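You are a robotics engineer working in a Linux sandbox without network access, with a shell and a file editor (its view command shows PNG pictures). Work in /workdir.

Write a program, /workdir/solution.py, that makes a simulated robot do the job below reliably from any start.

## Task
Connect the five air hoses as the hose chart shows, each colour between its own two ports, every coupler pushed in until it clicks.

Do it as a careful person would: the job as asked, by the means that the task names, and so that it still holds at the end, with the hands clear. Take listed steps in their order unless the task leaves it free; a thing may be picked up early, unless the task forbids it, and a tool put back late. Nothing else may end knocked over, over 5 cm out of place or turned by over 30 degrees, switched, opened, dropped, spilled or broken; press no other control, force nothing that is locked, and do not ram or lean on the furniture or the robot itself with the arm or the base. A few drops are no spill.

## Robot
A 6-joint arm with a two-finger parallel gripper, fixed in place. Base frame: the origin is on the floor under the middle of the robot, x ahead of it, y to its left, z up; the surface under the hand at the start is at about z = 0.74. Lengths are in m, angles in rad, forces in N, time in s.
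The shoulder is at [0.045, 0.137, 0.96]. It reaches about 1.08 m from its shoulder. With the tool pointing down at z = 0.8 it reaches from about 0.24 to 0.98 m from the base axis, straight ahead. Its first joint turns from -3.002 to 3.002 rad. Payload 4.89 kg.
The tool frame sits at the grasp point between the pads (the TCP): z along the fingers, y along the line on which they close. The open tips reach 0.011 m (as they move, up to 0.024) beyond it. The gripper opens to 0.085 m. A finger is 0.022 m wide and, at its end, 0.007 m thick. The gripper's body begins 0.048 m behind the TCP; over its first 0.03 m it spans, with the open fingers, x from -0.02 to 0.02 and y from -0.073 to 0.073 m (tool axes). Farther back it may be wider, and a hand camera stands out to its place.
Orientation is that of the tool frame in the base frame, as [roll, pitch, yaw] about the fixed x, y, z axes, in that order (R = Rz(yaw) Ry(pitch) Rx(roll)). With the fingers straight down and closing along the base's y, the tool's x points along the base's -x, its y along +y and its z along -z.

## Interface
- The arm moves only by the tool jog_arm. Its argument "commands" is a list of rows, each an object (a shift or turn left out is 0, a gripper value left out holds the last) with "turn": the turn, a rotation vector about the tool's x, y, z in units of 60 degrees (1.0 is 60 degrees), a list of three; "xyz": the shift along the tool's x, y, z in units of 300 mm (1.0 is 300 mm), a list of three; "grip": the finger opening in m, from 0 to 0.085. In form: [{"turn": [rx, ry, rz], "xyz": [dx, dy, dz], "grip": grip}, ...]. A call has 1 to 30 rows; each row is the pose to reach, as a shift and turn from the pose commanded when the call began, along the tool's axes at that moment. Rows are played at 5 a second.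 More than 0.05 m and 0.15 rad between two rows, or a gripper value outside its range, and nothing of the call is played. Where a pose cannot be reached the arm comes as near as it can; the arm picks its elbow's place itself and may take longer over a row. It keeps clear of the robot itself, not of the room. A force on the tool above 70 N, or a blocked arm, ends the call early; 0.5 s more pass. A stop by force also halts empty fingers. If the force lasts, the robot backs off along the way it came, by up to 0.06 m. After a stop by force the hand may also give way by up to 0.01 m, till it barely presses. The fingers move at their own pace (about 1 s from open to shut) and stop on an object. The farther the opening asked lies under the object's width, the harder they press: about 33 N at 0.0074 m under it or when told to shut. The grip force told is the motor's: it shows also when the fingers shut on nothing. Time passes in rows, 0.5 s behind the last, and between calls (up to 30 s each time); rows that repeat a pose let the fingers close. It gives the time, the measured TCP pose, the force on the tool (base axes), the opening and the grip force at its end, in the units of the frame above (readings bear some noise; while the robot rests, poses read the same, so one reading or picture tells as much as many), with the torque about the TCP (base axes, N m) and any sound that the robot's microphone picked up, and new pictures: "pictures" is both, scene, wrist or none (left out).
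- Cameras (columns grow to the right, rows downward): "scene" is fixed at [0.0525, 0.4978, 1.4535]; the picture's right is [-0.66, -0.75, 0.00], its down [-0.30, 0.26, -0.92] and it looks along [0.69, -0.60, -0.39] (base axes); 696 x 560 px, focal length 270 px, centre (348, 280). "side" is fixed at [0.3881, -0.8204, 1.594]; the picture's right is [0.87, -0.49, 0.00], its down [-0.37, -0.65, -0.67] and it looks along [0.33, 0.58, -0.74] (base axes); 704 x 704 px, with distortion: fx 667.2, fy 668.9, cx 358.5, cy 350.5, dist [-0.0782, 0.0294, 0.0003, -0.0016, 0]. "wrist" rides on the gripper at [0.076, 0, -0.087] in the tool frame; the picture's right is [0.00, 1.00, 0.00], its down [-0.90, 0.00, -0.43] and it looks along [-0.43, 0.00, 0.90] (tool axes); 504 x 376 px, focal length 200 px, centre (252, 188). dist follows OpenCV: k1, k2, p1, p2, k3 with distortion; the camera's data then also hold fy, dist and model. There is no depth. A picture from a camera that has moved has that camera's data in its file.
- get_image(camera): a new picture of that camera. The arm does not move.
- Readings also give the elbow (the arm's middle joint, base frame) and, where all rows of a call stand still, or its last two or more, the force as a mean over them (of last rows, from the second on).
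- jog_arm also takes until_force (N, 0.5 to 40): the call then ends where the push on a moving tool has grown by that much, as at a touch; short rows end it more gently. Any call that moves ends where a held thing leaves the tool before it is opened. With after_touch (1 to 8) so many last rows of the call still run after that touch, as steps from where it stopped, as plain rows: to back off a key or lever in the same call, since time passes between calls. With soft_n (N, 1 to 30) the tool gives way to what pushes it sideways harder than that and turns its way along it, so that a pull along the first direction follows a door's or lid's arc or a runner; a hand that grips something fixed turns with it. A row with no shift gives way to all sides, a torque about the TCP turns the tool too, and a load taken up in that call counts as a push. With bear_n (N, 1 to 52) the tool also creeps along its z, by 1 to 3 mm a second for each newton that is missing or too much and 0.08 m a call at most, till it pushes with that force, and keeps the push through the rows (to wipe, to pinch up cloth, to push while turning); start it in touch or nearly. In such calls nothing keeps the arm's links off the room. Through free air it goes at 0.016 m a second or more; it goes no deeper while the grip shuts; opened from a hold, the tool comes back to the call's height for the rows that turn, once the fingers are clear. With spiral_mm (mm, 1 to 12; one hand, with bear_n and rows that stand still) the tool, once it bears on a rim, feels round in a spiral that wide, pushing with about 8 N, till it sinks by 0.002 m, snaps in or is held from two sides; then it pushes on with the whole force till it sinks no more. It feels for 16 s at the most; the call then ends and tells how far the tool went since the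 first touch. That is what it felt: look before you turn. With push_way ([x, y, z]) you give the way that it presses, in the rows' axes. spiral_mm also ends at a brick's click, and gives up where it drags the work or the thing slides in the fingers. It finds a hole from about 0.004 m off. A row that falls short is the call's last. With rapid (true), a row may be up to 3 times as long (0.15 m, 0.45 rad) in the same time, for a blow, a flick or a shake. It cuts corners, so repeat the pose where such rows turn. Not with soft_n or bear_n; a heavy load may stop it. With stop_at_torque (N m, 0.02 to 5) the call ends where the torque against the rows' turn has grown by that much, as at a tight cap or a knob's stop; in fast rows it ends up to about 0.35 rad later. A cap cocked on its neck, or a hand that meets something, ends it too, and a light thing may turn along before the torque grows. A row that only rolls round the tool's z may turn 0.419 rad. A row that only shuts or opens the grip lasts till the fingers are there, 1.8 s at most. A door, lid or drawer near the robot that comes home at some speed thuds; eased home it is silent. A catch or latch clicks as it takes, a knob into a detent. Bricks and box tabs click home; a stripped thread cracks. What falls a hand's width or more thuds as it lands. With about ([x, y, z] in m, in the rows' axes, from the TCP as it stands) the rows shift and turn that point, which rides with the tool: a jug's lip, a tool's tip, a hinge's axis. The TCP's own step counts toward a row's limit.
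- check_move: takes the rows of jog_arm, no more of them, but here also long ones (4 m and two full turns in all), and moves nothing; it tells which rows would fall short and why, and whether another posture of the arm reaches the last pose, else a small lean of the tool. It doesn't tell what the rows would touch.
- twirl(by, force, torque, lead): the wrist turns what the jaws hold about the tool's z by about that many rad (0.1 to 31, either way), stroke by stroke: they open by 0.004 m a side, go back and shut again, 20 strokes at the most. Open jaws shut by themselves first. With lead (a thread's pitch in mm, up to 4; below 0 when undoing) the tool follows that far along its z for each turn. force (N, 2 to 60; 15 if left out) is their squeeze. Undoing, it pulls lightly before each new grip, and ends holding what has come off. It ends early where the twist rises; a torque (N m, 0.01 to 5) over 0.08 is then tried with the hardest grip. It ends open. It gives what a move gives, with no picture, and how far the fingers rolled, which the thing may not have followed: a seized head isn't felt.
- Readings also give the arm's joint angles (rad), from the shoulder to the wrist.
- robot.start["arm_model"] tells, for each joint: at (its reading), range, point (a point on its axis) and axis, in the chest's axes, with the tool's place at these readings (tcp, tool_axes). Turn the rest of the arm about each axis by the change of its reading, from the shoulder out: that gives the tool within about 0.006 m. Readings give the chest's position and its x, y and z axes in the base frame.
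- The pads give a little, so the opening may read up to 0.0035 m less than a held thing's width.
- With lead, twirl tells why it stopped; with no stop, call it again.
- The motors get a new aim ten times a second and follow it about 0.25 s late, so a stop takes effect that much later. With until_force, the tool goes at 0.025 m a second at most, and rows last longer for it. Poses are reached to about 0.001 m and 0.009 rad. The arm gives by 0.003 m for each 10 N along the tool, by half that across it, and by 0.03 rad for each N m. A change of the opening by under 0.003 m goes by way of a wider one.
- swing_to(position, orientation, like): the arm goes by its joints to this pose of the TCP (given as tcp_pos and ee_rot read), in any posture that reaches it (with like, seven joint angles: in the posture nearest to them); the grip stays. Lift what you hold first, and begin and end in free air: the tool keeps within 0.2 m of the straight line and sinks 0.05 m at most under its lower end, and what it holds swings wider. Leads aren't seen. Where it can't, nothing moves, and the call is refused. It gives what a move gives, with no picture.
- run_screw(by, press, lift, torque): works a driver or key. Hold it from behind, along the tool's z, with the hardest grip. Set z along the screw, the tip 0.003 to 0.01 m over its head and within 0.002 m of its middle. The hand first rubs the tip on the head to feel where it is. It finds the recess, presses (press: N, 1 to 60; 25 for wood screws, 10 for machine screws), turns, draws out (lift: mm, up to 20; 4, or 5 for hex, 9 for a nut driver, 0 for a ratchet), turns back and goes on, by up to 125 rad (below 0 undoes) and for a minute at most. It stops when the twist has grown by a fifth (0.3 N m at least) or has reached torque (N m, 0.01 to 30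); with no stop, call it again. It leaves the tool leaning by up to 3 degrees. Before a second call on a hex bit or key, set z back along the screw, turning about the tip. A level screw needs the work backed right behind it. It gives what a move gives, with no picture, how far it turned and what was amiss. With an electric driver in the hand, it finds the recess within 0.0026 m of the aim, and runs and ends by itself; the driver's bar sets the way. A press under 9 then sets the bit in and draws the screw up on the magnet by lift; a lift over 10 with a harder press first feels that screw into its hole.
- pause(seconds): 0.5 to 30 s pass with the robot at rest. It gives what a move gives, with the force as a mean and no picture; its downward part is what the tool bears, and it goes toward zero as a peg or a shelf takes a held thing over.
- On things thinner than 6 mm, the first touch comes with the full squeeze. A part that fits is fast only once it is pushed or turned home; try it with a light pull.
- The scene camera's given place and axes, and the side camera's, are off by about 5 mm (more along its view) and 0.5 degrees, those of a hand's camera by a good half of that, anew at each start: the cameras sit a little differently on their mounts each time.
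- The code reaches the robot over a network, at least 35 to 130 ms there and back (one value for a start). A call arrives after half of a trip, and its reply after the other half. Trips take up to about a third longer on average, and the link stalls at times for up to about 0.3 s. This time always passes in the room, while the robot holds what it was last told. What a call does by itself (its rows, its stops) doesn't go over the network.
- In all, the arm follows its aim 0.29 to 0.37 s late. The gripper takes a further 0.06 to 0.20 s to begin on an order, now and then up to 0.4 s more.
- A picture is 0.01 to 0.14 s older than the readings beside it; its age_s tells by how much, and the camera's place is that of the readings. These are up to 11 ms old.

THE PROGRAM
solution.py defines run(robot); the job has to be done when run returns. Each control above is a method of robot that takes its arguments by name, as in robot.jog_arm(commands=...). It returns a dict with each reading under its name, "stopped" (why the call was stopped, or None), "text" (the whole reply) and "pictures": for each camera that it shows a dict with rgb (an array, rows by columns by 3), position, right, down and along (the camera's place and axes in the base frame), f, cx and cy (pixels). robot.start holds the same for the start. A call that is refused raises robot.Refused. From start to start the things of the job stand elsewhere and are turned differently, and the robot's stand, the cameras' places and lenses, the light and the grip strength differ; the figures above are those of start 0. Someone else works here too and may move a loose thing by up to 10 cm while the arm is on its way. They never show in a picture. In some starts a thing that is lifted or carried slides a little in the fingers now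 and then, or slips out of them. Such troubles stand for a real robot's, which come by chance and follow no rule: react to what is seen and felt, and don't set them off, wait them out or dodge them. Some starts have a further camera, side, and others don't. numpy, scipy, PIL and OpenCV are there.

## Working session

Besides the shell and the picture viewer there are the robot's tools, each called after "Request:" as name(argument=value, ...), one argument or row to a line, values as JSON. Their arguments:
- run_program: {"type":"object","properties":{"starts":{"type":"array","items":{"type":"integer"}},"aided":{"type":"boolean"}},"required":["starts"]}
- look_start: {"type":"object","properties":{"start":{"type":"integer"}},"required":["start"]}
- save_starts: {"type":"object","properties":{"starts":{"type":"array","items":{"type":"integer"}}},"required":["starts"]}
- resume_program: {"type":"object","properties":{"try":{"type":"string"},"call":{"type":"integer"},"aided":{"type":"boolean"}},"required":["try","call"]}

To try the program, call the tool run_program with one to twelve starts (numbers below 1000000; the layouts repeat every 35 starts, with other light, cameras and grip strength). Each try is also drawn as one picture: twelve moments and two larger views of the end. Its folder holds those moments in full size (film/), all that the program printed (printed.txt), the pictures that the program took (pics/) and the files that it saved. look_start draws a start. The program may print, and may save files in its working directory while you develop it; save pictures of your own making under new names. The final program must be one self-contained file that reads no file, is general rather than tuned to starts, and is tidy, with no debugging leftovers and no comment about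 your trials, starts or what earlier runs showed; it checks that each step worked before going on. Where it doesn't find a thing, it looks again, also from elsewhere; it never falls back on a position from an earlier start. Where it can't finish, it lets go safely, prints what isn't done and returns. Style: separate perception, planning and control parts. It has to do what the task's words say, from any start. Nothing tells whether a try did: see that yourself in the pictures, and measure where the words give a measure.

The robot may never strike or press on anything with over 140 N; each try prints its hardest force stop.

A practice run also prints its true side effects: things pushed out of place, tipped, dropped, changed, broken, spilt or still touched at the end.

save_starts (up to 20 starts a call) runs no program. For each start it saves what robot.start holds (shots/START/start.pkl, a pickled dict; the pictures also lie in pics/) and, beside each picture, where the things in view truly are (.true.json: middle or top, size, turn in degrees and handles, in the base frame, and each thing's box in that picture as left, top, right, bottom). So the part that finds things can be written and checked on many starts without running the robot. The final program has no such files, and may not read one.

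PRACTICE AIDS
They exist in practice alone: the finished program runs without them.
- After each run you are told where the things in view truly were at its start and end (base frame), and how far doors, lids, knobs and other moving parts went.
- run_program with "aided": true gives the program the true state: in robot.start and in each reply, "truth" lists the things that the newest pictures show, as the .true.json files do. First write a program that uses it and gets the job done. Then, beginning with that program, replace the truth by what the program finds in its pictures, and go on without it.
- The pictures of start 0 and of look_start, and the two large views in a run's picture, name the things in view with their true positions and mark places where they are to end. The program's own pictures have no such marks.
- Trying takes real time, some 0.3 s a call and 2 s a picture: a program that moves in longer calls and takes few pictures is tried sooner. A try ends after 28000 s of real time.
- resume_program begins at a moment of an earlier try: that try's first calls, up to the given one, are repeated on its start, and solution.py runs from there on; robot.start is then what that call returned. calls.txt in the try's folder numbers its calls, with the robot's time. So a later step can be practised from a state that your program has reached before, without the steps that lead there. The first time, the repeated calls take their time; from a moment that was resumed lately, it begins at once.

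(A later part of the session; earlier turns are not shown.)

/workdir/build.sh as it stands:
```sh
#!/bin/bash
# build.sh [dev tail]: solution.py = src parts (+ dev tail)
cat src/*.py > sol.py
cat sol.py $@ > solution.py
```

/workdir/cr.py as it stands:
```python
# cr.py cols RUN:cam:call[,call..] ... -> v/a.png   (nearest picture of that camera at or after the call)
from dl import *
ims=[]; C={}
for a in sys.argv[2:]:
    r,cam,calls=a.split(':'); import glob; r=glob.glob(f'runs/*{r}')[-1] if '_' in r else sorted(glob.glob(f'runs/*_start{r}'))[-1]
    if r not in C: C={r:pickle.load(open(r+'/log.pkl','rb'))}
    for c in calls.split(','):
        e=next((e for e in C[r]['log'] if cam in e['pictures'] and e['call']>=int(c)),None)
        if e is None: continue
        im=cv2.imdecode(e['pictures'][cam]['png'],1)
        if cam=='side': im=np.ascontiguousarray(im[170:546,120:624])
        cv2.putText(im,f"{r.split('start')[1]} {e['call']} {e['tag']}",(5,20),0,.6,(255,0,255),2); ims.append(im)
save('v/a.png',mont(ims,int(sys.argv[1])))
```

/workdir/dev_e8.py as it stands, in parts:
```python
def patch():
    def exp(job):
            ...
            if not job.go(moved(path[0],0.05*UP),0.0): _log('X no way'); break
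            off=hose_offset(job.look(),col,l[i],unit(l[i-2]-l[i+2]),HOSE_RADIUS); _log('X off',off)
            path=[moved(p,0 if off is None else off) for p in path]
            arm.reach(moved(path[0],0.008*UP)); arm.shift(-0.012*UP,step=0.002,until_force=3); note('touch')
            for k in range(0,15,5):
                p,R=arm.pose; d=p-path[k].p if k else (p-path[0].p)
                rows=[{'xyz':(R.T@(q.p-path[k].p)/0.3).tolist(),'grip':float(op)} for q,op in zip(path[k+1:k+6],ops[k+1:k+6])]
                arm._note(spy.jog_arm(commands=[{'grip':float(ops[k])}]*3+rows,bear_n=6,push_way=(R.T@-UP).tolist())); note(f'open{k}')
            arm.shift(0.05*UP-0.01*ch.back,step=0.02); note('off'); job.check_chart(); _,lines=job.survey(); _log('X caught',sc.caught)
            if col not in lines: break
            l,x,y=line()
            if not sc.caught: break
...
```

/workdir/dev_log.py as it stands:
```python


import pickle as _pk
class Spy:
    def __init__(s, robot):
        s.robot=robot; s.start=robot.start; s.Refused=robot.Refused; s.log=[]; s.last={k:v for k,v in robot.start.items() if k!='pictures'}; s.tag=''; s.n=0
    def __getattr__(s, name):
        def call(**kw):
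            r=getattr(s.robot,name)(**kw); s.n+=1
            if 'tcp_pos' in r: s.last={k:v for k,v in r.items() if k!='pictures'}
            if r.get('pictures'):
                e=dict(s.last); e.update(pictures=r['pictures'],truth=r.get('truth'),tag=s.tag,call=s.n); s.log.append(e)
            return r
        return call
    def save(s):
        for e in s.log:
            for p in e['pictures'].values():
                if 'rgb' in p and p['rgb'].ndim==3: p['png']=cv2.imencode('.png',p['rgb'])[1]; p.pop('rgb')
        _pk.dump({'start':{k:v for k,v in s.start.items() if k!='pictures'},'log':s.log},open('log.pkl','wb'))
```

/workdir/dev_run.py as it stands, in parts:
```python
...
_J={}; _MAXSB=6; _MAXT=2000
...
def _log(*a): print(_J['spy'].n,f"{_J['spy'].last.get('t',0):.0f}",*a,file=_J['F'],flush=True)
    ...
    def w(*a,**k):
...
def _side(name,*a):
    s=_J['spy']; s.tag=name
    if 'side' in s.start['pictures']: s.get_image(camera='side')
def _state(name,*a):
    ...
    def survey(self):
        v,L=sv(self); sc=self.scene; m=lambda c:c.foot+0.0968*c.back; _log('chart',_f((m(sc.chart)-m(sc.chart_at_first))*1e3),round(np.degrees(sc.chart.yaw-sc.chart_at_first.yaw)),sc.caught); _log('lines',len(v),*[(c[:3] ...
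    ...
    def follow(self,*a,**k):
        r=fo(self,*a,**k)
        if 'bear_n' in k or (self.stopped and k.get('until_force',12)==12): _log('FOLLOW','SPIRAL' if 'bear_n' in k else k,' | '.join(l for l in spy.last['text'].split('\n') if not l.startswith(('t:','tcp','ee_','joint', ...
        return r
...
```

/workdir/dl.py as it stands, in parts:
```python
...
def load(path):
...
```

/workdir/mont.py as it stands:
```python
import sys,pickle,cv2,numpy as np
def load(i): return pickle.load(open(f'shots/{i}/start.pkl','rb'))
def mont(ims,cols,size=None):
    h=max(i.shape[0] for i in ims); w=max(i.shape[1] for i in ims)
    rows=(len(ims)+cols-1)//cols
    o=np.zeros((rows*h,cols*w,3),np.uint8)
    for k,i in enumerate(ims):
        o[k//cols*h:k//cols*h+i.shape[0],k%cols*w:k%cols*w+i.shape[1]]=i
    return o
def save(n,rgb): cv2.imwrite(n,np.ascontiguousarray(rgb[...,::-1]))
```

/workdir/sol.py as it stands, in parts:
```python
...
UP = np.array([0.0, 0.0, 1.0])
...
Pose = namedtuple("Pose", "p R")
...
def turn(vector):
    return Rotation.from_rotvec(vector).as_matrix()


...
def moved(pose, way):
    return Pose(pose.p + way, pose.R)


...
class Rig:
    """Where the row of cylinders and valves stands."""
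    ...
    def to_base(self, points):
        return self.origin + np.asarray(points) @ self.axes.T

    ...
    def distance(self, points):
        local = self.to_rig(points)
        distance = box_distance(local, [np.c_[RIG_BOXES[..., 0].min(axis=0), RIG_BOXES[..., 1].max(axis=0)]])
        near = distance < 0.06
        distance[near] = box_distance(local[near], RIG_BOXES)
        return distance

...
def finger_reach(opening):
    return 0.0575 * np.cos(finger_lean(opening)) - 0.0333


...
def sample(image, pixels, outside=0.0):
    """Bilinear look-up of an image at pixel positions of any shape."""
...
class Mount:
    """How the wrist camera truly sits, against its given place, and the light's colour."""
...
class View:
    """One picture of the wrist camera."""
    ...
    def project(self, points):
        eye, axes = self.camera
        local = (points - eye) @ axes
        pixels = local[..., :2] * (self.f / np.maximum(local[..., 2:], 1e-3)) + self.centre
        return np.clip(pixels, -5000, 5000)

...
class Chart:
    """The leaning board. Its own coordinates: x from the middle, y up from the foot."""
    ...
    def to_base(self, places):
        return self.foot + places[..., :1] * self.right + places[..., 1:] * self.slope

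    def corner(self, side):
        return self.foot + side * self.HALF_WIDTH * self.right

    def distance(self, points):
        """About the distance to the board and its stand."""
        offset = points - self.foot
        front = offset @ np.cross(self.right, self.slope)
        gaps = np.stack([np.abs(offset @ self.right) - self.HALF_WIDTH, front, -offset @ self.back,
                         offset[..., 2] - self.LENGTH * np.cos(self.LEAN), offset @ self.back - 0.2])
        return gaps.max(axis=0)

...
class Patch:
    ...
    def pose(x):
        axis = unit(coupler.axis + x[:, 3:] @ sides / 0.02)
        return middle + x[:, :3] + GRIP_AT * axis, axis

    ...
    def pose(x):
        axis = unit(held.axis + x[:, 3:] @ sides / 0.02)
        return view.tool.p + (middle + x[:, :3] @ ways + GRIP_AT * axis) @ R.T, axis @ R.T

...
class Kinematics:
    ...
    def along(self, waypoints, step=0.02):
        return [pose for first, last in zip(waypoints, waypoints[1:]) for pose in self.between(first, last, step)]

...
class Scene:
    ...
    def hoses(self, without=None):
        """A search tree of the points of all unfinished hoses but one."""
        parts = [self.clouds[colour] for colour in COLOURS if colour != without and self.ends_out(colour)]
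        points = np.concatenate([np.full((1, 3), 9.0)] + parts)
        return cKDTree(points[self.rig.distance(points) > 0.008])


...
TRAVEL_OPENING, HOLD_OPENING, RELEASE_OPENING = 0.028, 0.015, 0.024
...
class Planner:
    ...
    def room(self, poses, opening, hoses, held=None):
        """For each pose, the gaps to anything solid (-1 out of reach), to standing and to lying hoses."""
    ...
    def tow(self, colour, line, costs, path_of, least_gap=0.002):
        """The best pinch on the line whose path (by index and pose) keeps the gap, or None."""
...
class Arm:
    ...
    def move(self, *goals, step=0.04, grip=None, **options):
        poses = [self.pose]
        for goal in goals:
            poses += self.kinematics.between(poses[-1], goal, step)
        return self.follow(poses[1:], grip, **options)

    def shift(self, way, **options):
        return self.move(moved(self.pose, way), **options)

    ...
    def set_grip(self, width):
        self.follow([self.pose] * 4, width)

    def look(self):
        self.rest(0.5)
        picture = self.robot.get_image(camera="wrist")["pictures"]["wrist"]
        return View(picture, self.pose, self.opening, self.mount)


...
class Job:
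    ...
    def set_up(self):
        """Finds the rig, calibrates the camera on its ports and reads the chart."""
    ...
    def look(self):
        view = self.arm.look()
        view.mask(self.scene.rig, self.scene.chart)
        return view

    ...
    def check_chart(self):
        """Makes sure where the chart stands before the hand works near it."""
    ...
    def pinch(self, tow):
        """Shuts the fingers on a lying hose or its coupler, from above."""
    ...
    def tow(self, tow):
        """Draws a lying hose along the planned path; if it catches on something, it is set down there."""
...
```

Request:
run_program(
  starts=[145,150,155],
  aided=true,
)

```text
start 145: the program ran to its end; ended at 225 s after 155 calls; force stops 0; side effects: none; picture: runs/023_start145/film.png
truly, at the start (base frame, m): blue hose middle [0.626, -0.177, 0.744]; blue coupler middle [0.597, -0.026, 0.747], turned -169.0 degrees; blue coupler middle [0.654, -0.328, 0.747], turned -169.0 degrees; red hose middle [0.821, -0.088, 0.745]; red coupler middle [0.854, 0.117, 0.747], turned 165.0 degrees; red coupler middle [0.785, -0.294, 0.748], turned -101.0 degrees; yellow hose middle [0.803, -0.155, 0.743]; yellow coupler middle [0.809, 0.138, 0.747], turned 175.0 degrees; yellow coupler middle [0.795, -0.449, 0.747], turned 174.0 degrees; green hose middle [0.6, -0.357, 0.744]; green coupler middle [0.549, -0.181, 0.747], turned -164.0 degrees; green coupler middle [0.65, -0.534, 0.747], turned -164.0 degrees; black hose middle [0.932, -0.187, 0.746]; black coupler middle [0.885, 0.005, 0.747], turned 178.0 degrees; black coupler middle [0.992, -0.374, 0.748], turned -76.0 degrees
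truly, at the end (base frame, m): blue hose middle [0.626, -0.177, 0.744]; blue coupler middle [0.597, -0.026, 0.747], turned -169.0 degrees; blue coupler middle [0.654, -0.328, 0.747], turned -169.0 degrees; red hose middle [0.821, -0.088, 0.745]; red coupler middle [0.854, 0.117, 0.747], turned 165.0 degrees; red coupler middle [0.785, -0.294, 0.748], turned -101.0 degrees; yellow hose middle [0.803, -0.155, 0.743]; yellow coupler middle [0.809, 0.138, 0.747], turned 175.0 degrees; yellow coupler middle [0.795, -0.449, 0.747], turned 174.0 degrees; green hose middle [0.6, -0.357, 0.744]; green coupler middle [0.549, -0.181, 0.747], turned -164.0 degrees; green coupler middle [0.65, -0.534, 0.747], turned -164.0 degrees; black hose middle [0.91, -0.19, 0.746]; black coupler middle [0.887, 0.005, 0.747], turned -177.0 degrees; black coupler middle [0.904, -0.382, 0.748], turned -21.0 degrees

start 150: the program ran to its end; ended at 177 s after 124 calls; force stops 0; side effects: none; picture: runs/023_start150/film.png
truly, at the start (base frame, m): blue hose middle [0.679, -0.136, 0.744]; blue coupler middle [0.633, 0.01, 0.747], turned -162.0 degrees; blue coupler middle [0.72, -0.284, 0.747], turned -166.0 degrees; red hose middle [0.943, -0.129, 0.747]; red coupler middle [0.89, 0.072, 0.747], turned -168.0 degrees; red coupler middle [1.038, -0.311, 0.748], turned 37.0 degrees; yellow hose middle [0.928, -0.207, 0.743]; yellow coupler middle [0.987, 0.079, 0.747], turned 166.0 degrees; yellow coupler middle [0.887, -0.497, 0.747], turned 174.0 degrees; green hose middle [0.722, -0.361, 0.744]; green coupler middle [0.737, -0.179, 0.747], turned 178.0 degrees; green coupler middle [0.729, -0.543, 0.747], turned -167.0 degrees; black hose middle [0.849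, -0.247, 0.744]; black coupler middle [0.873, -0.051, 0.747], turned 163.0 degrees; black coupler middle [0.851, -0.445, 0.747], turned -178.0 degrees
truly, at the end (base frame, m): blue hose middle [0.679, -0.136, 0.744]; blue coupler middle [0.633, 0.01, 0.747], turned -162.0 degrees; blue coupler middle [0.72, -0.284, 0.747], turned -166.0 degrees; red hose middle [0.923, -0.12, 0.747]; red coupler middle [0.895, 0.08, 0.747], turned -179.0 degrees; red coupler middle [1.018, -0.297, 0.748], turned 28.0 degrees; yellow hose middle [0.927, -0.207, 0.743]; yellow coupler middle [0.987, 0.079, 0.747], turned 167.0 degrees; yellow coupler middle [0.887, -0.497, 0.747], turned 173.0 degrees; green hose middle [0.722, -0.361, 0.744]; green coupler middle [0.737, -0.179, 0.747], turned 178.0 degrees; green coupler middle [0.729, -0.543, 0.747], turned -167.0 degrees; black hose middle [0.849, -0.247, 0.744]; black coupler middle [0.873, -0.051, 0.747], turned 163.0 degrees; black coupler middle [0.851, -0.445, 0.747], turned -178.0 degrees

start 155: the program ran to its end; ended at 224 s after 157 calls; force stops 0; side effects: none; picture: runs/023_start155/film.png
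truly, at the start (base frame, m): blue hose middle [0.593, -0.229, 0.744]; blue coupler middle [0.618, -0.078, 0.747], turned 171.0 degrees; blue coupler middle [0.566, -0.381, 0.747], turned 171.0 degrees; red hose middle [0.849, -0.133, 0.745]; red coupler middle [0.867, 0.073, 0.747], turned 160.0 degrees; red coupler middle [0.868, -0.339, 0.747], turned -159.0 degrees; yellow hose middle [0.808, -0.328, 0.743]; yellow coupler middle [0.895, -0.049, 0.747], turned 152.0 degrees; yellow coupler middle [0.747, -0.614, 0.747], turned 164.0 degrees; green hose middle [0.635, -0.415, 0.744]; green coupler middle [0.624, -0.232, 0.747], turned -177.0 degrees; green coupler middle [0.643, -0.598, 0.747], turned -177.0 degrees; black hose middle [0.899, -0.281, 0.746]; black coupler middle [0.945, -0.089, 0.747], turned -12.0 degrees; black coupler middle [0.846, -0.472, 0.747], turned 165.0 degrees
truly, at the end (base frame, m): blue hose middle [0.593, -0.229, 0.744]; blue coupler middle [0.618, -0.078, 0.747], turned 171.0 degrees; blue coupler middle [0.566, -0.381, 0.747], turned 171.0 degrees; red hose middle [0.848, -0.133, 0.745]; red coupler middle [0.867, 0.073, 0.747], turned 160.0 degrees; red coupler middle [0.864, -0.34, 0.747], turned -163.0 degrees; yellow hose middle [0.806, -0.328, 0.743]; yellow coupler middle [0.871, -0.042, 0.747], turned 162.0 degrees; yellow coupler middle [0.747, -0.614, 0.747], turned 165.0 degrees; green hose middle [0.635, -0.415, 0.744]; green coupler middle [0.624, -0.232, 0.747], turned -177.0 degrees; green coupler middle [0.643, -0.598, 0.747], turned -177.0 degrees; black hose middle [0.889, -0.279, 0.745]; black coupler middle [0.895, -0.086, 0.748], turned 9.0 degrees; black coupler middle [0.848, -0.471, 0.748], turned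 168.0 degrees; hose chart middle [1.052, -0.373, 0.873], turned -74.0 degrees
```

```bash
cd /workdir; for s in 145 150 155; do echo == $s; grep -E " X |SETBACK|Error" runs/023_start$s/log.txt | cut -d' ' -f1,4- | cut -c1-170; done
```

```text
== 145
39 line [[101, 109], [83, 101], [68, 89], [50, 80], [33, 70], [15, 61], [-2, 53], [-16, 39], [-29, 23], [-41, 8], [-55, -7]]
72 line [[118, -11], [99, -6], [80, 2], [61, 8], [42, 14], [24, 20], [4, 18], [-13, 9], [-31, 1], [-50, -8], [-67, -18]]
72 plan 0.45 -1 True [0.0025 0.0085]
75 off [ 0.00134791 -0.00065814  0.        ]
81 touch tip [28. 33. 10.] corner [13.  6.] -104.0 cpl [[123.0, 10.0]] F [-0.2 -0.   1.1] op 0.0 
84 open0 tip [31. 32.  7.] corner [9. 6.] -104.0 cpl [[121.0, 19.0]] F [-0.6  0.7  3.5] op 0.026 
87 open5 tip [44. 31.  6.] corner [10.  5.] -104.0 cpl [[122.0, 29.0]] F [-2.3  0.1  2. ] op 0.0518 
90 open10 tip [56. 29.  4.] corner [10.  5.] -104.0 cpl [[121.0, 34.0]] F [-1.9  0.   3.4] op 0.0777 
93 off tip [56. 20. 51.] corner [10.  5.] -104.0 cpl [[121.0, 34.0]] F [0.1 0.1 0.1] op 0.0753 
114 caught {'black'}
114 line [[125, 43], [105, 41], [86, 39], [66, 37], [46, 36], [26, 35], [7, 30], [-10, 20], [-27, 9], [-43, -2], [-60, -13]]
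114 plan 0.6 -1 True [0.0024 0.0111]
117 off [ 0.0034375  -0.00065849  0.        ]
121 touch tip [27. 40.  8.] corner [10.  5.] -104.0 cpl [[121.0, 34.0]] F [-0.5  0.1  0.2] op 0.0 
124 open0 tip [29. 38.  6.] corner [7. 6.] -104.0 cpl [[117.0, 33.0]] F [-1.2  0.2  2.4] op 0.0269 
127 open5 tip [42. 37.  4.] corner [4. 2.] -105.0 cpl [[117.0, 29.0]] F [-1.6  1.1  3.1] op 0.0517 
130 open10 tip [55. 35.  5.] corner [10.  5.] -104.0 cpl [[125.0, 19.0]] F [-3.1  1.   4.3] op 0.0769 
133 off tip [55. 25. 53.] corner [ 8. -0.] -105.0 cpl [[122.0, 16.0]] F [-0.1  0.2  0.1] op 0.0754 
154 caught {'black'}
154 line [[125, 18], [106, 22], [86, 19], [66, 20], [46, 20], [26, 21], [7, 18], [-11, 11], [-29, 2], [-47, -7], [-62, -20]]
== 150
39 line [[72, 75], [60, 60], [44, 48], [27, 38], [12, 26], [-2, 12], [-15, -3], [-32, -13], [-49, -23], [-67, -31]]
39 plan 0.75 -1 True [0.0022 0.0081]
42 off [ 0.00375348  0.00248221 -0.        ]
48 touch tip [13. 45.  9.] corner [1. 2.] -93.0 cpl [[55.0, 58.0]] F [0.1 0.2 0.7] op 0.0 
51 open0 tip [15. 44.  7.] corner [-5.  3.] -93.0 cpl [[60.0, 37.0]] F [-2.5  1.3  4.1] op 0.0263 
54 open5 tip [28. 41.  6.] corner [-2.  1.] -93.0 cpl [[63.0, 41.0]] F [-0.9 -0.7  2.4] op 0.0532 
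57 open10 tip [40. 39.  4.] corner [-10.  -3.] -94.0 cpl [[47.0, 49.0]] F [-2.2  1.2  4.2] op 0.0781 
60 off tip [42. 29. 51.] corner [-10.  -3.] -94.0 cpl [[50.0, 46.0]] F [ 0.1  0.1 -0.1] op 0.0759 
81 caught {'red'}
81 line [[70, 63], [52, 54], [37, 42], [20, 33], [4, 22], [-8, 6], [-20, -10], [-33, -25], [-48, -37], [-65, -47]]
81 plan 0.75 -1 True [0.0036 0.009 ]
84 off [ 0.00406701  0.00192598 -0.        ]
90 touch tip [ 6. 36.  8.] corner [-10.  -3.] -94.0 cpl [[50.0, 46.0]] F [-0.1  0.1  2. ] op 0.0 
93 open0 tip [ 7. 35.  7.] corner [-13.  -2.] -94.0 cpl [[53.0, 31.0]] F [-2.   0.9  3.3] op 0.0262 
96 open5 tip [21. 32.  6.] corner [-7. -1.] -93.0 cpl [[58.0, 30.0]] F [-0.   0.5  2.9] op 0.0537 
99 open10 tip [33. 31.  4.] corner [-15.  -5.] -94.0 cpl [[42.0, 38.0]] F [-2.8  1.2  4.6] op 0.078 
102 off tip [34. 22. 53.] corner [-15.  -5.] -94.0 cpl [[41.0, 39.0]] F [-0.1 -0.3  0.2] op 0.0756 
123 caught {'red'}
123 line [[70, 62], [54, 51], [37, 40], [21, 28], [5, 18], [-6, 1], [-17, -16], [-30, -31], [-44, -44], [-61, -55]]
== 155
39 line [[106, 68], [88, 60], [70, 53], [51, 45], [33, 38], [14, 32], [-4, 25], [-18, 10], [-32, -4], [-49, -15], [-67, -23]]
72 line [[110, -8], [92, -1], [72, 4], [53, 9], [34, 14], [14, 17], [-5, 16], [-21, 4], [-38, -7], [-55, -17]]
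72 plan 0.3 -1 True [0.0032 0.0092]
75 off [-0.00045263 -0.00021244  0.        ]
81 touch tip [23. 26.  8.] corner [ 7. -1.] -75.0 cpl [[113.0, 15.0]] F [-0.  -0.3  1.2] op 0.0001 
84 open0 tip [25. 25.  6.] corner [ 5. -0.] -75.0 cpl [[112.0, 23.0]] F [-1.5  0.1  2.5] op 0.0253 
87 open5 tip [38. 24.  4.] corner [ 5. -1.] -75.0 cpl [[111.0, 26.0]] F [-1.6 -0.6  2.6] op 0.0503 
90 open10 tip [51. 23.  6.] corner [ 5. -1.] -75.0 cpl [[113.0, 31.0]] F [-1.1  0.1  1.6] op 0.0767 
93 off tip [54. 13. 56.] corner [ 6. -1.] -75.0 cpl [[112.0, 30.0]] F [ 0.1  0.3 -0.1] op 0.0757 
114 caught {'black'}
114 line [[117, 33], [98, 27], [78, 27], [59, 25], [39, 24], [19, 23], [-1, 19], [-16, 7], [-32, -5], [-48, -17], [-66, -25]]
114 plan 0.45 -1 True [0.0029 0.0088]
117 off [ 0.00048889  0.00010483 -0.        ]
123 touch tip [21. 32.  6.] corner [ 6. -1.] -75.0 cpl [[112.0, 29.0]] F [-0.3 -0.   0.2] op 0.0 
126 open0 tip [23. 31.  5.] corner [ 1. -1.] -75.0 cpl [[107.0, 28.0]] F [-1.4  0.2  2. ] op 0.0257 
129 open5 tip [37. 30.  3.] corner [-2. -4.] -74.0 cpl [[108.0, 22.0]] F [-0.2  0.2  3.2] op 0.0503 
132 open10 tip [48. 28.  5.] corner [ 4. -2.] -75.0 cpl [[116.0, 18.0]] F [-3.8 -0.3  5. ] op 0.0759 
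135 off tip [51. 19. 52.] corner [ 3. -7.] -74.0 cpl [[112.0, 16.0]] F [-0.2 -0.2 -0. ] op 0.0751 
156 caught {'black'}
156 line [[119, 25], [100, 22], [80, 20], [61, 19], [41, 19], [21, 20], [1, 18], [-15, 7], [-30, -6], [-45, -19], [-63, -28]]
```

```bash
cd /workdir; cat dev_e6.py; for d in runs/017_*; do echo $d; grep -E " X " $d/log.txt | cut -d' ' -f1,4- | cut -c1-130; done
```

```text
import pickle
def run(robot):
    arm=Arm(robot); K=arm.kinematics; out=[]; rng=np.random.default_rng(1)
    while len(out)<420:
        y=rng.uniform(-0.6,0.5); z=rng.choice([rng.uniform(0.75,0.9),rng.uniform(0.75,1.4)],p=[.7,.3])
        if rng.random()<0.65:
            c=Coupler('red',np.zeros(3),-UP,1.0); held=in_tool(grip_pose(c,across(UP),np.radians(rng.uniform(30,75)),0.009),c)
            R=upright_pose(held,np.zeros(3),turn(UP*rng.uniform(-1,1))@np.array([-1.,0,0]),np.array([rng.choice([0,rng.uniform(-.7,.7)]),0,0])).R
        else: R=turn(np.r_[rng.uniform(-.8,.8,2),0])@turn(UP*rng.uniform(-2,2))@FINGERS_DOWN
        P=[Pose(np.array([x,y,z]),R) for x in np.arange(.68,.2,-.02)]
        if not K.reaches(P[0]): continue
        P=K.between(arm.pose,P[0],0.3,0.7)[:-1][:6]+P
        p,R=arm.pose
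        try: r=robot.check_move(commands=[{"xyz":(R.T@(q.p-p)/.3).tolist(),"turn":(turn_vector(R.T@q.R)/(np.pi/3)).tolist()} for q in P])
        except robot.Refused as e: r={'text':'refused '+str(e)}
        out.append(([tuple(q) for q in P],r['text']))
    pickle.dump(out,open('cm.pkl','wb'))
runs/017_start145
39 black d -0.046
46 down tip [-84. -19.   5.] corner [0. 8.] (-104.0, 0) F [ 0.2 -0.1  1.3] op 0.0674
51 lined tip [-24. -11.   6.] corner [ 3. 12.] (-103.0, 0) F [-0.5  0.2  0.4] op 0.0674
59 fork tip [-20. -12.   7.] corner [ 1. 14.] (-103.0, 0) F [ 0.1 -0.6  1.1] op 0.0569
67 fork tip [-10. -11.   8.] corner [ 4. 13.] (-103.0, 0) F [ 1.7 -0.3  1.4] op 0.0413
77 fork tip [ 2. -7.  8.] corner [ 2. 12.] (-103.0, 0) F [ 1.5 -0.4  0.8] op 0.029
85 fork tip [ 9. -3.  7.] corner [ 2. 12.] (-103.0, 0) F [-0.5 -0.3 -0.6] op 0.0244
93 shut tip [13.  0.  7.] corner [1. 9.] (-103.0, 0) F [-0.6 -0.  -0.2] op 0.0244
98 out tip [13. -0.  7.] corner [20.  9.] (-102.0, 0) F [-1.3 -0.4 -0.1] op 0.0244
103 forward tip [13. -7.  8.] corner [41. -4.] (-102.0, 0) F [-0.5  0.5 -0.4] op 0.0244
112 end tip [-171. -173.  386.] corner [67.  2.] (-100.0, 0) F [0.2 0.3 0.2] op 0.0284
runs/017_start150
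39 red d -0.0087
46 down tip [-59. -12.  10.] corner [-0.  1.] (-93.0, 0) F [0.  0.2 0.3] op 0.0317
51 lined tip [ -4. -18.   7.] corner [ 8. 20.] (-90.0, 0) F [-0.5  0.1 -0. ] op 0.0317
61 fork tip [ -7. -22.   7.] corner [10. 28.] (-89.0, 0) F [-0.6  0.1  0.2] op 0.0279
69 fork tip [ -5. -28.   7.] corner [12. 38.] (-88.0, 0) F [-0.7  0.2 -0.1] op 0.0242
77 shut tip [ -5. -35.   8.] corner [15. 45.] (-87.0, 0) F [-0.7  0.6  0.1] op 0.0242
82 out tip [ 12. -33.   7.] corner [18. 41.] (-87.0, 0) F [-0.9  0.2  0. ] op 0.0242
87 forward tip [ 24. -44.   7.] corner [26. 31.] (-88.0, 0) F [-1.2  0.4 -0. ] op 0.024
96 end tip [-214. -191.  386.] corner [32. 28.] (-88.0, 0) F [0.  0.  0.1] op 0.0281
runs/017_start155
39 black d -0.0218
46 down tip [-69. -13.   5.] corner [ 2. -1.] (-75.0, 0) F [-0.3  0.  -0. ] op 0.0284
51 lined tip [-22. -19.   6.] corner [15. 22.] (-78.0, 0) F [-0.6  0.   0. ] op 0.0284
59 fork tip [-19. -18.   8.] corner [15. 22.] (-78.0, 0) F [-0.3 -0.4  0. ] op 0.0363
69 fork tip [-15. -21.   8.] corner [20. 27.] (-79.0, 0) F [-0.4 -0.7  0.2] op 0.0245
77 fork tip [-13. -20.   7.] corner [22. 33.] (-80.0, 0) F [-0.2 -0.6 -0. ] op 0.0245
83 shut tip [-16. -22.   7.] corner [28. 32.] (-80.0, 0) F [-0.8 -0.5  0.1] op 0.0245
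88 out tip [-14. -21.   7.] corner [45. 30.] (-81.0, 0) F [-0.8 -0.1 -0.2] op 0.0245
93 forward tip [-15. -25.   8.] corner [67. 15.] (-80.0, 0) F [-1.   0.1 -0.1] op 0.0245
102 end tip [ -30. -148.  384.] corner [73. 12.] (-80.0, 0) F [-0.3 -0.2  0.3] op 0.0286
--
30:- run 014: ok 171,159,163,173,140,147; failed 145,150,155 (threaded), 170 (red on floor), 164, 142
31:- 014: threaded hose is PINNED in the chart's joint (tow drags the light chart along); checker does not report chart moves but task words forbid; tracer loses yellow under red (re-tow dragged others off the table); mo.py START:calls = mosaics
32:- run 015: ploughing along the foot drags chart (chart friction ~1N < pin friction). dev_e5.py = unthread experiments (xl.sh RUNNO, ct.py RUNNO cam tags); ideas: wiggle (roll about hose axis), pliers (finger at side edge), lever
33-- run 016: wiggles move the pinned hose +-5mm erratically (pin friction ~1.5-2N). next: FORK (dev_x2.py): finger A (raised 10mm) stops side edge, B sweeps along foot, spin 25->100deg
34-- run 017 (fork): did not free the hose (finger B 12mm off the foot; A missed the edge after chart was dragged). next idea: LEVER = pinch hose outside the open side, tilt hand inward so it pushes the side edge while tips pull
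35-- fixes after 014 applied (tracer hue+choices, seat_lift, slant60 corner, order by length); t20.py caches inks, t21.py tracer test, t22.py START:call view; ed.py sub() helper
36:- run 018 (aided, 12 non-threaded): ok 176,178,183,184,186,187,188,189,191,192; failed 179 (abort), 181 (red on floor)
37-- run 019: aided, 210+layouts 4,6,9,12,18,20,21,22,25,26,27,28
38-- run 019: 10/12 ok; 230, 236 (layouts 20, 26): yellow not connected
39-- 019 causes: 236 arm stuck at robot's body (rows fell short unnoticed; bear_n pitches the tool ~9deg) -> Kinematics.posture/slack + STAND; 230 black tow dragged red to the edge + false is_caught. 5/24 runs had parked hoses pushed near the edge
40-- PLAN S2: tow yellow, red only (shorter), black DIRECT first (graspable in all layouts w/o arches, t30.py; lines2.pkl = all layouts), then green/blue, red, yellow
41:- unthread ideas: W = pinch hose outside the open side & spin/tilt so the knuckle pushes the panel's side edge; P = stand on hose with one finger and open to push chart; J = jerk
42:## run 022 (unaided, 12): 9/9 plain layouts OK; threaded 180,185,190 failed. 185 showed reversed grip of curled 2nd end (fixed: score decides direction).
```

```bash
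cd /workdir
cat > dev_e9.py <<'EOF'
def patch():
    def exp(job):
        job.set_up(); sc=job.scene; arm=job.arm; spy=_J['spy']; _,lines=job.survey(); ch=sc.chart; P=job.planner
        col=list(sc.caught)[0]; L=lines[col]
        side=np.sign((L[ch.distance(L).argmin()]-ch.foot)@ch.right); out=side*ch.right; corner=ch.corner(side).copy(); corner[2]=sc.rig.table
        A=np.array([out,ch.back,UP])
        def note(tag):
            spy.tag=tag; arm.look(); T=spy.log[-1]['truth']; t=[t for t in T if 'chart' in t['name']]
            for cam in ('side','scene'):
                if cam in spy.start['pictures'] and (cam=='side' or not t): t=t or [t for t in spy.get_image(camera=cam)['truth'] if 'chart' in t['name']]
            tip=arm.pose.p+arm.pose.R[:,2]*finger_reach(arm.opening); cn=None
            if t:
                c=Chart(np.zeros(3),np.radians(t[0]['yaw'])); o=c.right*side; cn=np.r_[t[0]['centre'][:2],sc.rig.table]-0.0968*c.back+0.21*o; cn=((cn-corner)@A.T*1e3).round()[:2]
            _log('X',tag,'tip',((tip-corner)@A.T*1e3).round(),'corner',cn,t and t[0]['yaw'],'F',(arm.force@A.T).round(1),'op',arm.opening,str(arm.stopped or '')[:40])
        def line():
            l=lines[col]; c=sc.chart; l=max(l,l[::-1],key=lambda w:w[0]@c.back); xy=(l-c.corner(side))@np.array([side*c.right,c.back]).T
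            _log('X line',(xy[::6]*1e3).round().astype(int).tolist()); return l,xy[:,0],xy[:,1]
        l,x,y=line(); fold=np.argmax(y<0)
        def path_of(index,pose):
            for lean,lift in product((0.2,0.4,0.6,0.8),(0.025,0.045)):
                R=turn(lean*np.cross(ch.back,UP)); s=Pose(l[index]+(-0.05-y[index])*ch.back+lift*UP+R@(pose.p-l[index]),R@pose.R)
                path=[moved(pose,0.02*UP),s,moved(s,0.3*out)]
                if np.min(P.room(arm.kinematics.along(path),HOLD_OPENING,sc.hoses(col))[:2])>0.005: return path
        k=np.arange(len(l)); T=P.tow(col,l,np.where(k>fold+14,0.05*abs(k-fold-25),np.inf),path_of)
        _log('X plan',T and (((T.point-corner)@A.T*1e3).round(),(A@T.path[1].R[:,2]).round(2)))
        job.pinch(T); arm.move(*T.path[:2],step=0.02); note('ready'); s=T.path[1]
        t0=spy.last['t']; arm.follow([moved(s,d*out) for d in (0.149,0.298,0.298,0.298)],rapid=True); _log('X dt',spy.last['t']-t0); note('jerk')
        arm.move(moved(s,0.05*out),step=0.03); note('back'); arm.move(moved(s,-0.03*out),step=0.03); note('back2')
        arm.move(moved(T.pose,0.005*UP),step=0.02)
        arm.set_grip(0.02); arm.shift(0.05*UP,step=0.02); job.check_chart(); _,lines=job.survey(); _log('X caught',sc.caught); line()
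    Job.run=exp
EOF
./build.sh dev_log.py dev_run.py dev_e9.py; python -c "import solution"
```

```text
(no output)
```

Request:
run_program(
  starts=[145,150,155],
  aided=true,
)

```text
start 145: the program ran to its end; ended at 122 s after 84 calls; force stops 0; side effects: none; picture: runs/024_start145/film.png
truly, at the start (base frame, m): blue hose middle [0.626, -0.177, 0.744]; blue coupler middle [0.597, -0.026, 0.747], turned -169.0 degrees; blue coupler middle [0.654, -0.328, 0.747], turned -169.0 degrees; red hose middle [0.821, -0.088, 0.745]; red coupler middle [0.854, 0.117, 0.747], turned 165.0 degrees; red coupler middle [0.785, -0.294, 0.748], turned -101.0 degrees; yellow hose middle [0.803, -0.155, 0.743]; yellow coupler middle [0.809, 0.138, 0.747], turned 175.0 degrees; yellow coupler middle [0.795, -0.449, 0.747], turned 174.0 degrees; green hose middle [0.6, -0.357, 0.744]; green coupler middle [0.549, -0.181, 0.747], turned -164.0 degrees; green coupler middle [0.65, -0.534, 0.747], turned -164.0 degrees; black hose middle [0.932, -0.187, 0.746]; black coupler middle [0.885, 0.005, 0.747], turned 178.0 degrees; black coupler middle [0.992, -0.374, 0.748], turned -76.0 degrees
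truly, at the end (base frame, m): blue hose middle [0.626, -0.177, 0.744]; blue coupler middle [0.597, -0.026, 0.747], turned -169.0 degrees; blue coupler middle [0.654, -0.328, 0.747], turned -169.0 degrees; red hose middle [0.821, -0.088, 0.745]; red coupler middle [0.854, 0.117, 0.747], turned 165.0 degrees; red coupler middle [0.785, -0.294, 0.748], turned -101.0 degrees; yellow hose middle [0.803, -0.155, 0.743]; yellow coupler middle [0.809, 0.138, 0.747], turned 175.0 degrees; yellow coupler middle [0.795, -0.449, 0.747], turned 174.0 degrees; green hose middle [0.6, -0.357, 0.744]; green coupler middle [0.549, -0.181, 0.747], turned -164.0 degrees; green coupler middle [0.65, -0.534, 0.747], turned -164.0 degrees; black hose middle [0.917, -0.15, 0.758]; black coupler middle [0.891, 0.018, 0.748], turned 179.0 degrees; black coupler middle [1.055, -0.233, 0.751], turned 83.0 degrees

start 150: the program ran to its end; ended at 116 s after 84 calls; force stops 0; side effects: none; picture: runs/024_start150/film.png
truly, at the start (base frame, m): blue hose middle [0.679, -0.136, 0.744]; blue coupler middle [0.633, 0.01, 0.747], turned -162.0 degrees; blue coupler middle [0.72, -0.284, 0.747], turned -166.0 degrees; red hose middle [0.943, -0.129, 0.747]; red coupler middle [0.89, 0.072, 0.747], turned -168.0 degrees; red coupler middle [1.038, -0.311, 0.748], turned 37.0 degrees; yellow hose middle [0.928, -0.207, 0.743]; yellow coupler middle [0.987, 0.079, 0.747], turned 166.0 degrees; yellow coupler middle [0.887, -0.497, 0.747], turned 174.0 degrees; green hose middle [0.722, -0.361, 0.744]; green coupler middle [0.737, -0.179, 0.747], turned 178.0 degrees; green coupler middle [0.729, -0.543, 0.747], turned -167.0 degrees; black hose middle [0.849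, -0.247, 0.744]; black coupler middle [0.873, -0.051, 0.747], turned 163.0 degrees; black coupler middle [0.851, -0.445, 0.747], turned -178.0 degrees
truly, at the end (base frame, m): blue hose middle [0.679, -0.136, 0.744]; blue coupler middle [0.633, 0.01, 0.747], turned -162.0 degrees; blue coupler middle [0.72, -0.284, 0.747], turned -166.0 degrees; red hose middle [0.936, -0.116, 0.758]; red coupler middle [0.928, 0.074, 0.747], turned 179.0 degrees; red coupler middle [1.052, -0.237, 0.751], turned 74.0 degrees; yellow hose middle [0.931, -0.21, 0.743]; yellow coupler middle [0.986, 0.078, 0.747], turned 170.0 degrees; yellow coupler middle [0.886, -0.499, 0.747], turned 175.0 degrees; green hose middle [0.722, -0.361, 0.744]; green coupler middle [0.737, -0.179, 0.747], turned 178.0 degrees; green coupler middle [0.729, -0.543, 0.747], turned -167.0 degrees; black hose middle [0.849, -0.247, 0.744]; black coupler middle [0.873, -0.051, 0.747], turned 163.0 degrees; black coupler middle [0.851, -0.445, 0.747], turned -178.0 degrees

start 155: the program ran to its end; ended at 119 s after 84 calls; force stops 0; side effects: none; picture: runs/024_start155/film.png
truly, at the start (base frame, m): blue hose middle [0.593, -0.229, 0.744]; blue coupler middle [0.618, -0.078, 0.747], turned 171.0 degrees; blue coupler middle [0.566, -0.381, 0.747], turned 171.0 degrees; red hose middle [0.849, -0.133, 0.745]; red coupler middle [0.867, 0.073, 0.747], turned 160.0 degrees; red coupler middle [0.868, -0.339, 0.747], turned -159.0 degrees; yellow hose middle [0.808, -0.328, 0.743]; yellow coupler middle [0.895, -0.049, 0.747], turned 152.0 degrees; yellow coupler middle [0.747, -0.614, 0.747], turned 164.0 degrees; green hose middle [0.635, -0.415, 0.744]; green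 coupler middle [0.624, -0.232, 0.747], turned -177.0 degrees; green coupler middle [0.643, -0.598, 0.747], turned -177.0 degrees; black hose middle [0.899, -0.281, 0.746]; black coupler middle [0.945, -0.089, 0.747], turned -12.0 degrees; black coupler middle [0.846, -0.472, 0.747], turned 165.0 degrees
truly, at the end (base frame, m): blue hose middle [0.593, -0.229, 0.744]; blue coupler middle [0.618, -0.078, 0.747], turned 171.0 degrees; blue coupler middle [0.566, -0.381, 0.747], turned 171.0 degrees; red hose middle [0.839, -0.103, 0.745]; red coupler middle [0.87, 0.099, 0.747], turned 147.0 degrees; red coupler middle [0.877, -0.303, 0.748], turned -71.0 degrees; yellow hose middle [0.808, -0.328, 0.743]; yellow coupler middle [0.893, -0.048, 0.747], turned 152.0 degrees; yellow coupler middle [0.747, -0.614, 0.747], turned 161.0 degrees; green hose middle [0.635, -0.415, 0.744]; green coupler middle [0.624, -0.232, 0.747], turned -177.0 degrees; green coupler middle [0.643, -0.598, 0.747], turned -177.0 degrees; black hose middle [0.891, -0.298, 0.764]; black coupler middle [0.989, -0.145, 0.747], turned -39.0 degrees; black coupler middle [0.854, -0.467, 0.749], turned -98.0 degrees; hose chart middle [1.051, -0.391, 0.873], turned -72.0 degrees
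```

```bash
cd /workdir; for s in 145 150 155; do echo == $s; grep -E " X |SETBACK|Error" runs/024_start$s/log.txt | cut -d' ' -f1,4- | cut -c1-230; done
```

```text
== 145
39 line [[104, 104], [81, 86], [53, 76], [27, 62], [0, 50], [-21, 29], [-40, 6], [-62, -13], [-87, -30], [-113, -45], [-142, -51], [-169, -64], [-194, -80], [-221, -92], [-247, -106]]
39 plan (array([-151.,  -54.,    3.]), array([-0.  ,  0.2 , -0.98]))
50 ready tip [-152.  -49.   23.] corner [1. 5.] -104.0 F [ 0.7  0.2 -0.4] op 0.0047 
51 dt 1.7999999999999972
53 jerk tip [148. -50.  21.] corner [122.  21.] -93.0 F [ 0.3 -0.3 -0.2] op 0.0047 
56 back tip [-101.  -50.   29.] corner [ 55. -13.] -101.0 F [ 0.9  0.1 -0.5] op 0.0047 
59 back2 tip [-183.  -49.   25.] corner [-14. -32.] -108.0 F [ 1.1 -0.1 -0.2] op 0.0047 
83 caught {'black'}
83 line [[-57, 127], [-49, 98], [-44, 69], [-43, 39], [-43, 9], [-54, -15], [-82, -25], [-111, -34], [-139, -44], [-168, -53], [-196, -62], [-223, -75], [-249, -86]]
== 150
39 line [[70, 66], [48, 47], [24, 30], [3, 10], [-20, -9], [-44, -25], [-71, -37], [-99, -47], [-127, -57], [-155, -65], [-184, -72], [-213, -79], [-241, -89], [-269, -97], [-298, -102], [-327, -106]]
39 plan (array([-174.,  -69.,    3.]), array([-0.  ,  0.2 , -0.98]))
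50 ready tip [-175.  -49.   25.] corner [-0. -2.] -93.0 F [-0.  -0.2  0.1] op 0.0039 
51 dt 1.5999999999999943
53 jerk tip [124. -48.  24.] corner [9. 2.] -92.0 F [-0.6 -0.1 -0.2] op 0.0039 
56 back tip [-124.  -49.   27.] corner [9. 2.] -92.0 F [ 0.   0.1 -0.2] op 0.0039 
59 back2 tip [-205.  -50.   25.] corner [-27. -15.] -96.0 F [ 1.   0.4 -0.4] op 0.0039 
83 caught {'red'}
83 line [[-1, 95], [-11, 67], [-9, 38], [-9, 8], [-17, -20], [-44, -31], [-73, -40], [-102, -48], [-130, -57], [-159, -65], [-188, -73], [-218, -72], [-247, -69], [-277, -70], [-306, -74]]
== 155
39 line [[102, 69], [77, 56], [49, 46], [21, 36], [-5, 22], [-26, 2], [-50, -15], [-77, -28], [-101, -45], [-128, -59], [-156, -68], [-181, -84], [-205, -102], [-230, -117], [-255, -134]]
39 plan (array([-174.,  -78.,    2.]), array([ 0.  ,  0.2 , -0.98]))
50 ready tip [-173.  -50.   26.] corner [1. 2.] -75.0 F [-0.6 -0.6  0.1] op 0.004 
51 dt 1.7000000000000028
53 jerk tip [124. -50.  32.] corner [44. 14.] -79.0 F [-0.3  0.  -0.2] op 0.004 
56 back tip [-125.  -50.   17.] corner [44. 14.] -79.0 F [0.5 0.2 0. ] op 0.004 
59 back2 tip [-203.  -52.   25.] corner [-16. -20.] -72.0 F [ 0.7  0.2 -0.2] op 0.004 
83 caught {'black'}
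83 line [[50, 128], [35, 103], [17, 80], [-2, 57], [-21, 35], [-25, 5], [-37, -21], [-62, -37], [-90, -49], [-117, -61], [-145, -73], [-172, -86], [-199, -98], [-223, -116]]
```

```bash
cd /workdir
./build.sh; python cr.py 3 185:wrist:49,51,82,84,115,117 >/dev/null; python - <<'EOF'
from dl import *
r='runs/022_start185'; D=pickle.load(open(r+'/log.pkl','rb')); o,y,sh,tw=pickle.load(open(r+'/cal.pkl','rb')); rig=Rig(o,y)
m=Mount(); m.shift,m.twist=sh,tw
def V(e):
    p=dict(e['pictures']['wrist']); p['rgb']=cv2.imdecode(p['png'],1); return View(p,Pose(np.array(e['tcp_pos']),Rotation.from_euler('xyz',e['ee_rot']).as_matrix()),e['opening'],m)
W=[e for e in D['log'] if 'wrist' in e['pictures']]; ims=[]
for c in (39,72,105,138):
    E=[e for e in W if e['tag']=='survey' and e['call']<=c][-6:]
    u,v=np.meshgrid(np.arange(0.15,0.6,0.001),np.arange(0.36,0.03,-0.001)); g=rig.to_base(np.stack([u,v,0*u+0.0025],-1)); w=V(E[-1])
    im=sample(w.rgb.astype(np.float32),w.project(g)).clip(0,255).astype(np.uint8); ims.append(im)
save('v/a.png',mont(ims,4))
EOF
```

```text
(no output)
```

View /workdir/v/a.png

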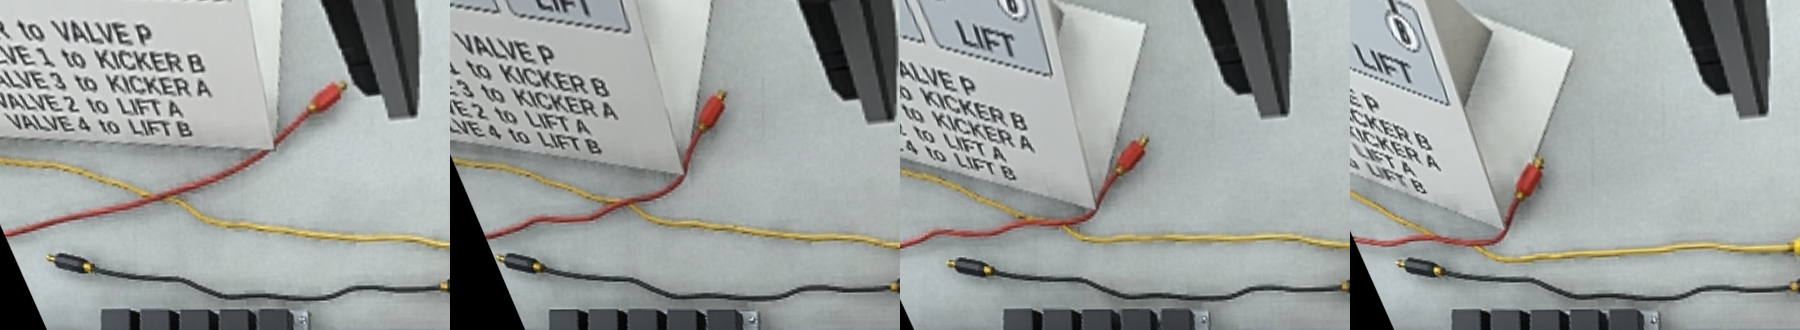

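```bash
cd /workdir; python - <<'EOF'
from dl import *
D=pickle.load(open('runs/021_start155/log.pkl','rb')); ims=[];w=[]
for c in (102,122,127,166,181,186):
    e=next(e for e in D['log'] if 'side' in e['pictures'] and e['call']>=c); p=e['pictures']['side']; im=cv2.imdecode(p['png'],1)
    q=np.array([0.95,-0.17,0.79])-p['position']; x,y=p['cx']+p['f']*(q@p['right'])/(q@p['along']),p['cy']+p['f']*(q@p['down'])/(q@p['along'])
    ims.append(cv2.resize(im[int(y)-60:int(y)+52,int(x)-75:int(x)+75],(336,250),interpolation=cv2.INTER_CUBIC))
    e=next(e for e in D['log'] if 'wrist' in e['pictures'] and e['call']>=c); w.append(cv2.resize(cv2.imdecode(e['pictures']['wrist']['png'],1),(336,250)))
save('v/a.png',mont(ims+w,6))
EOF
```

```text
(no output)
```

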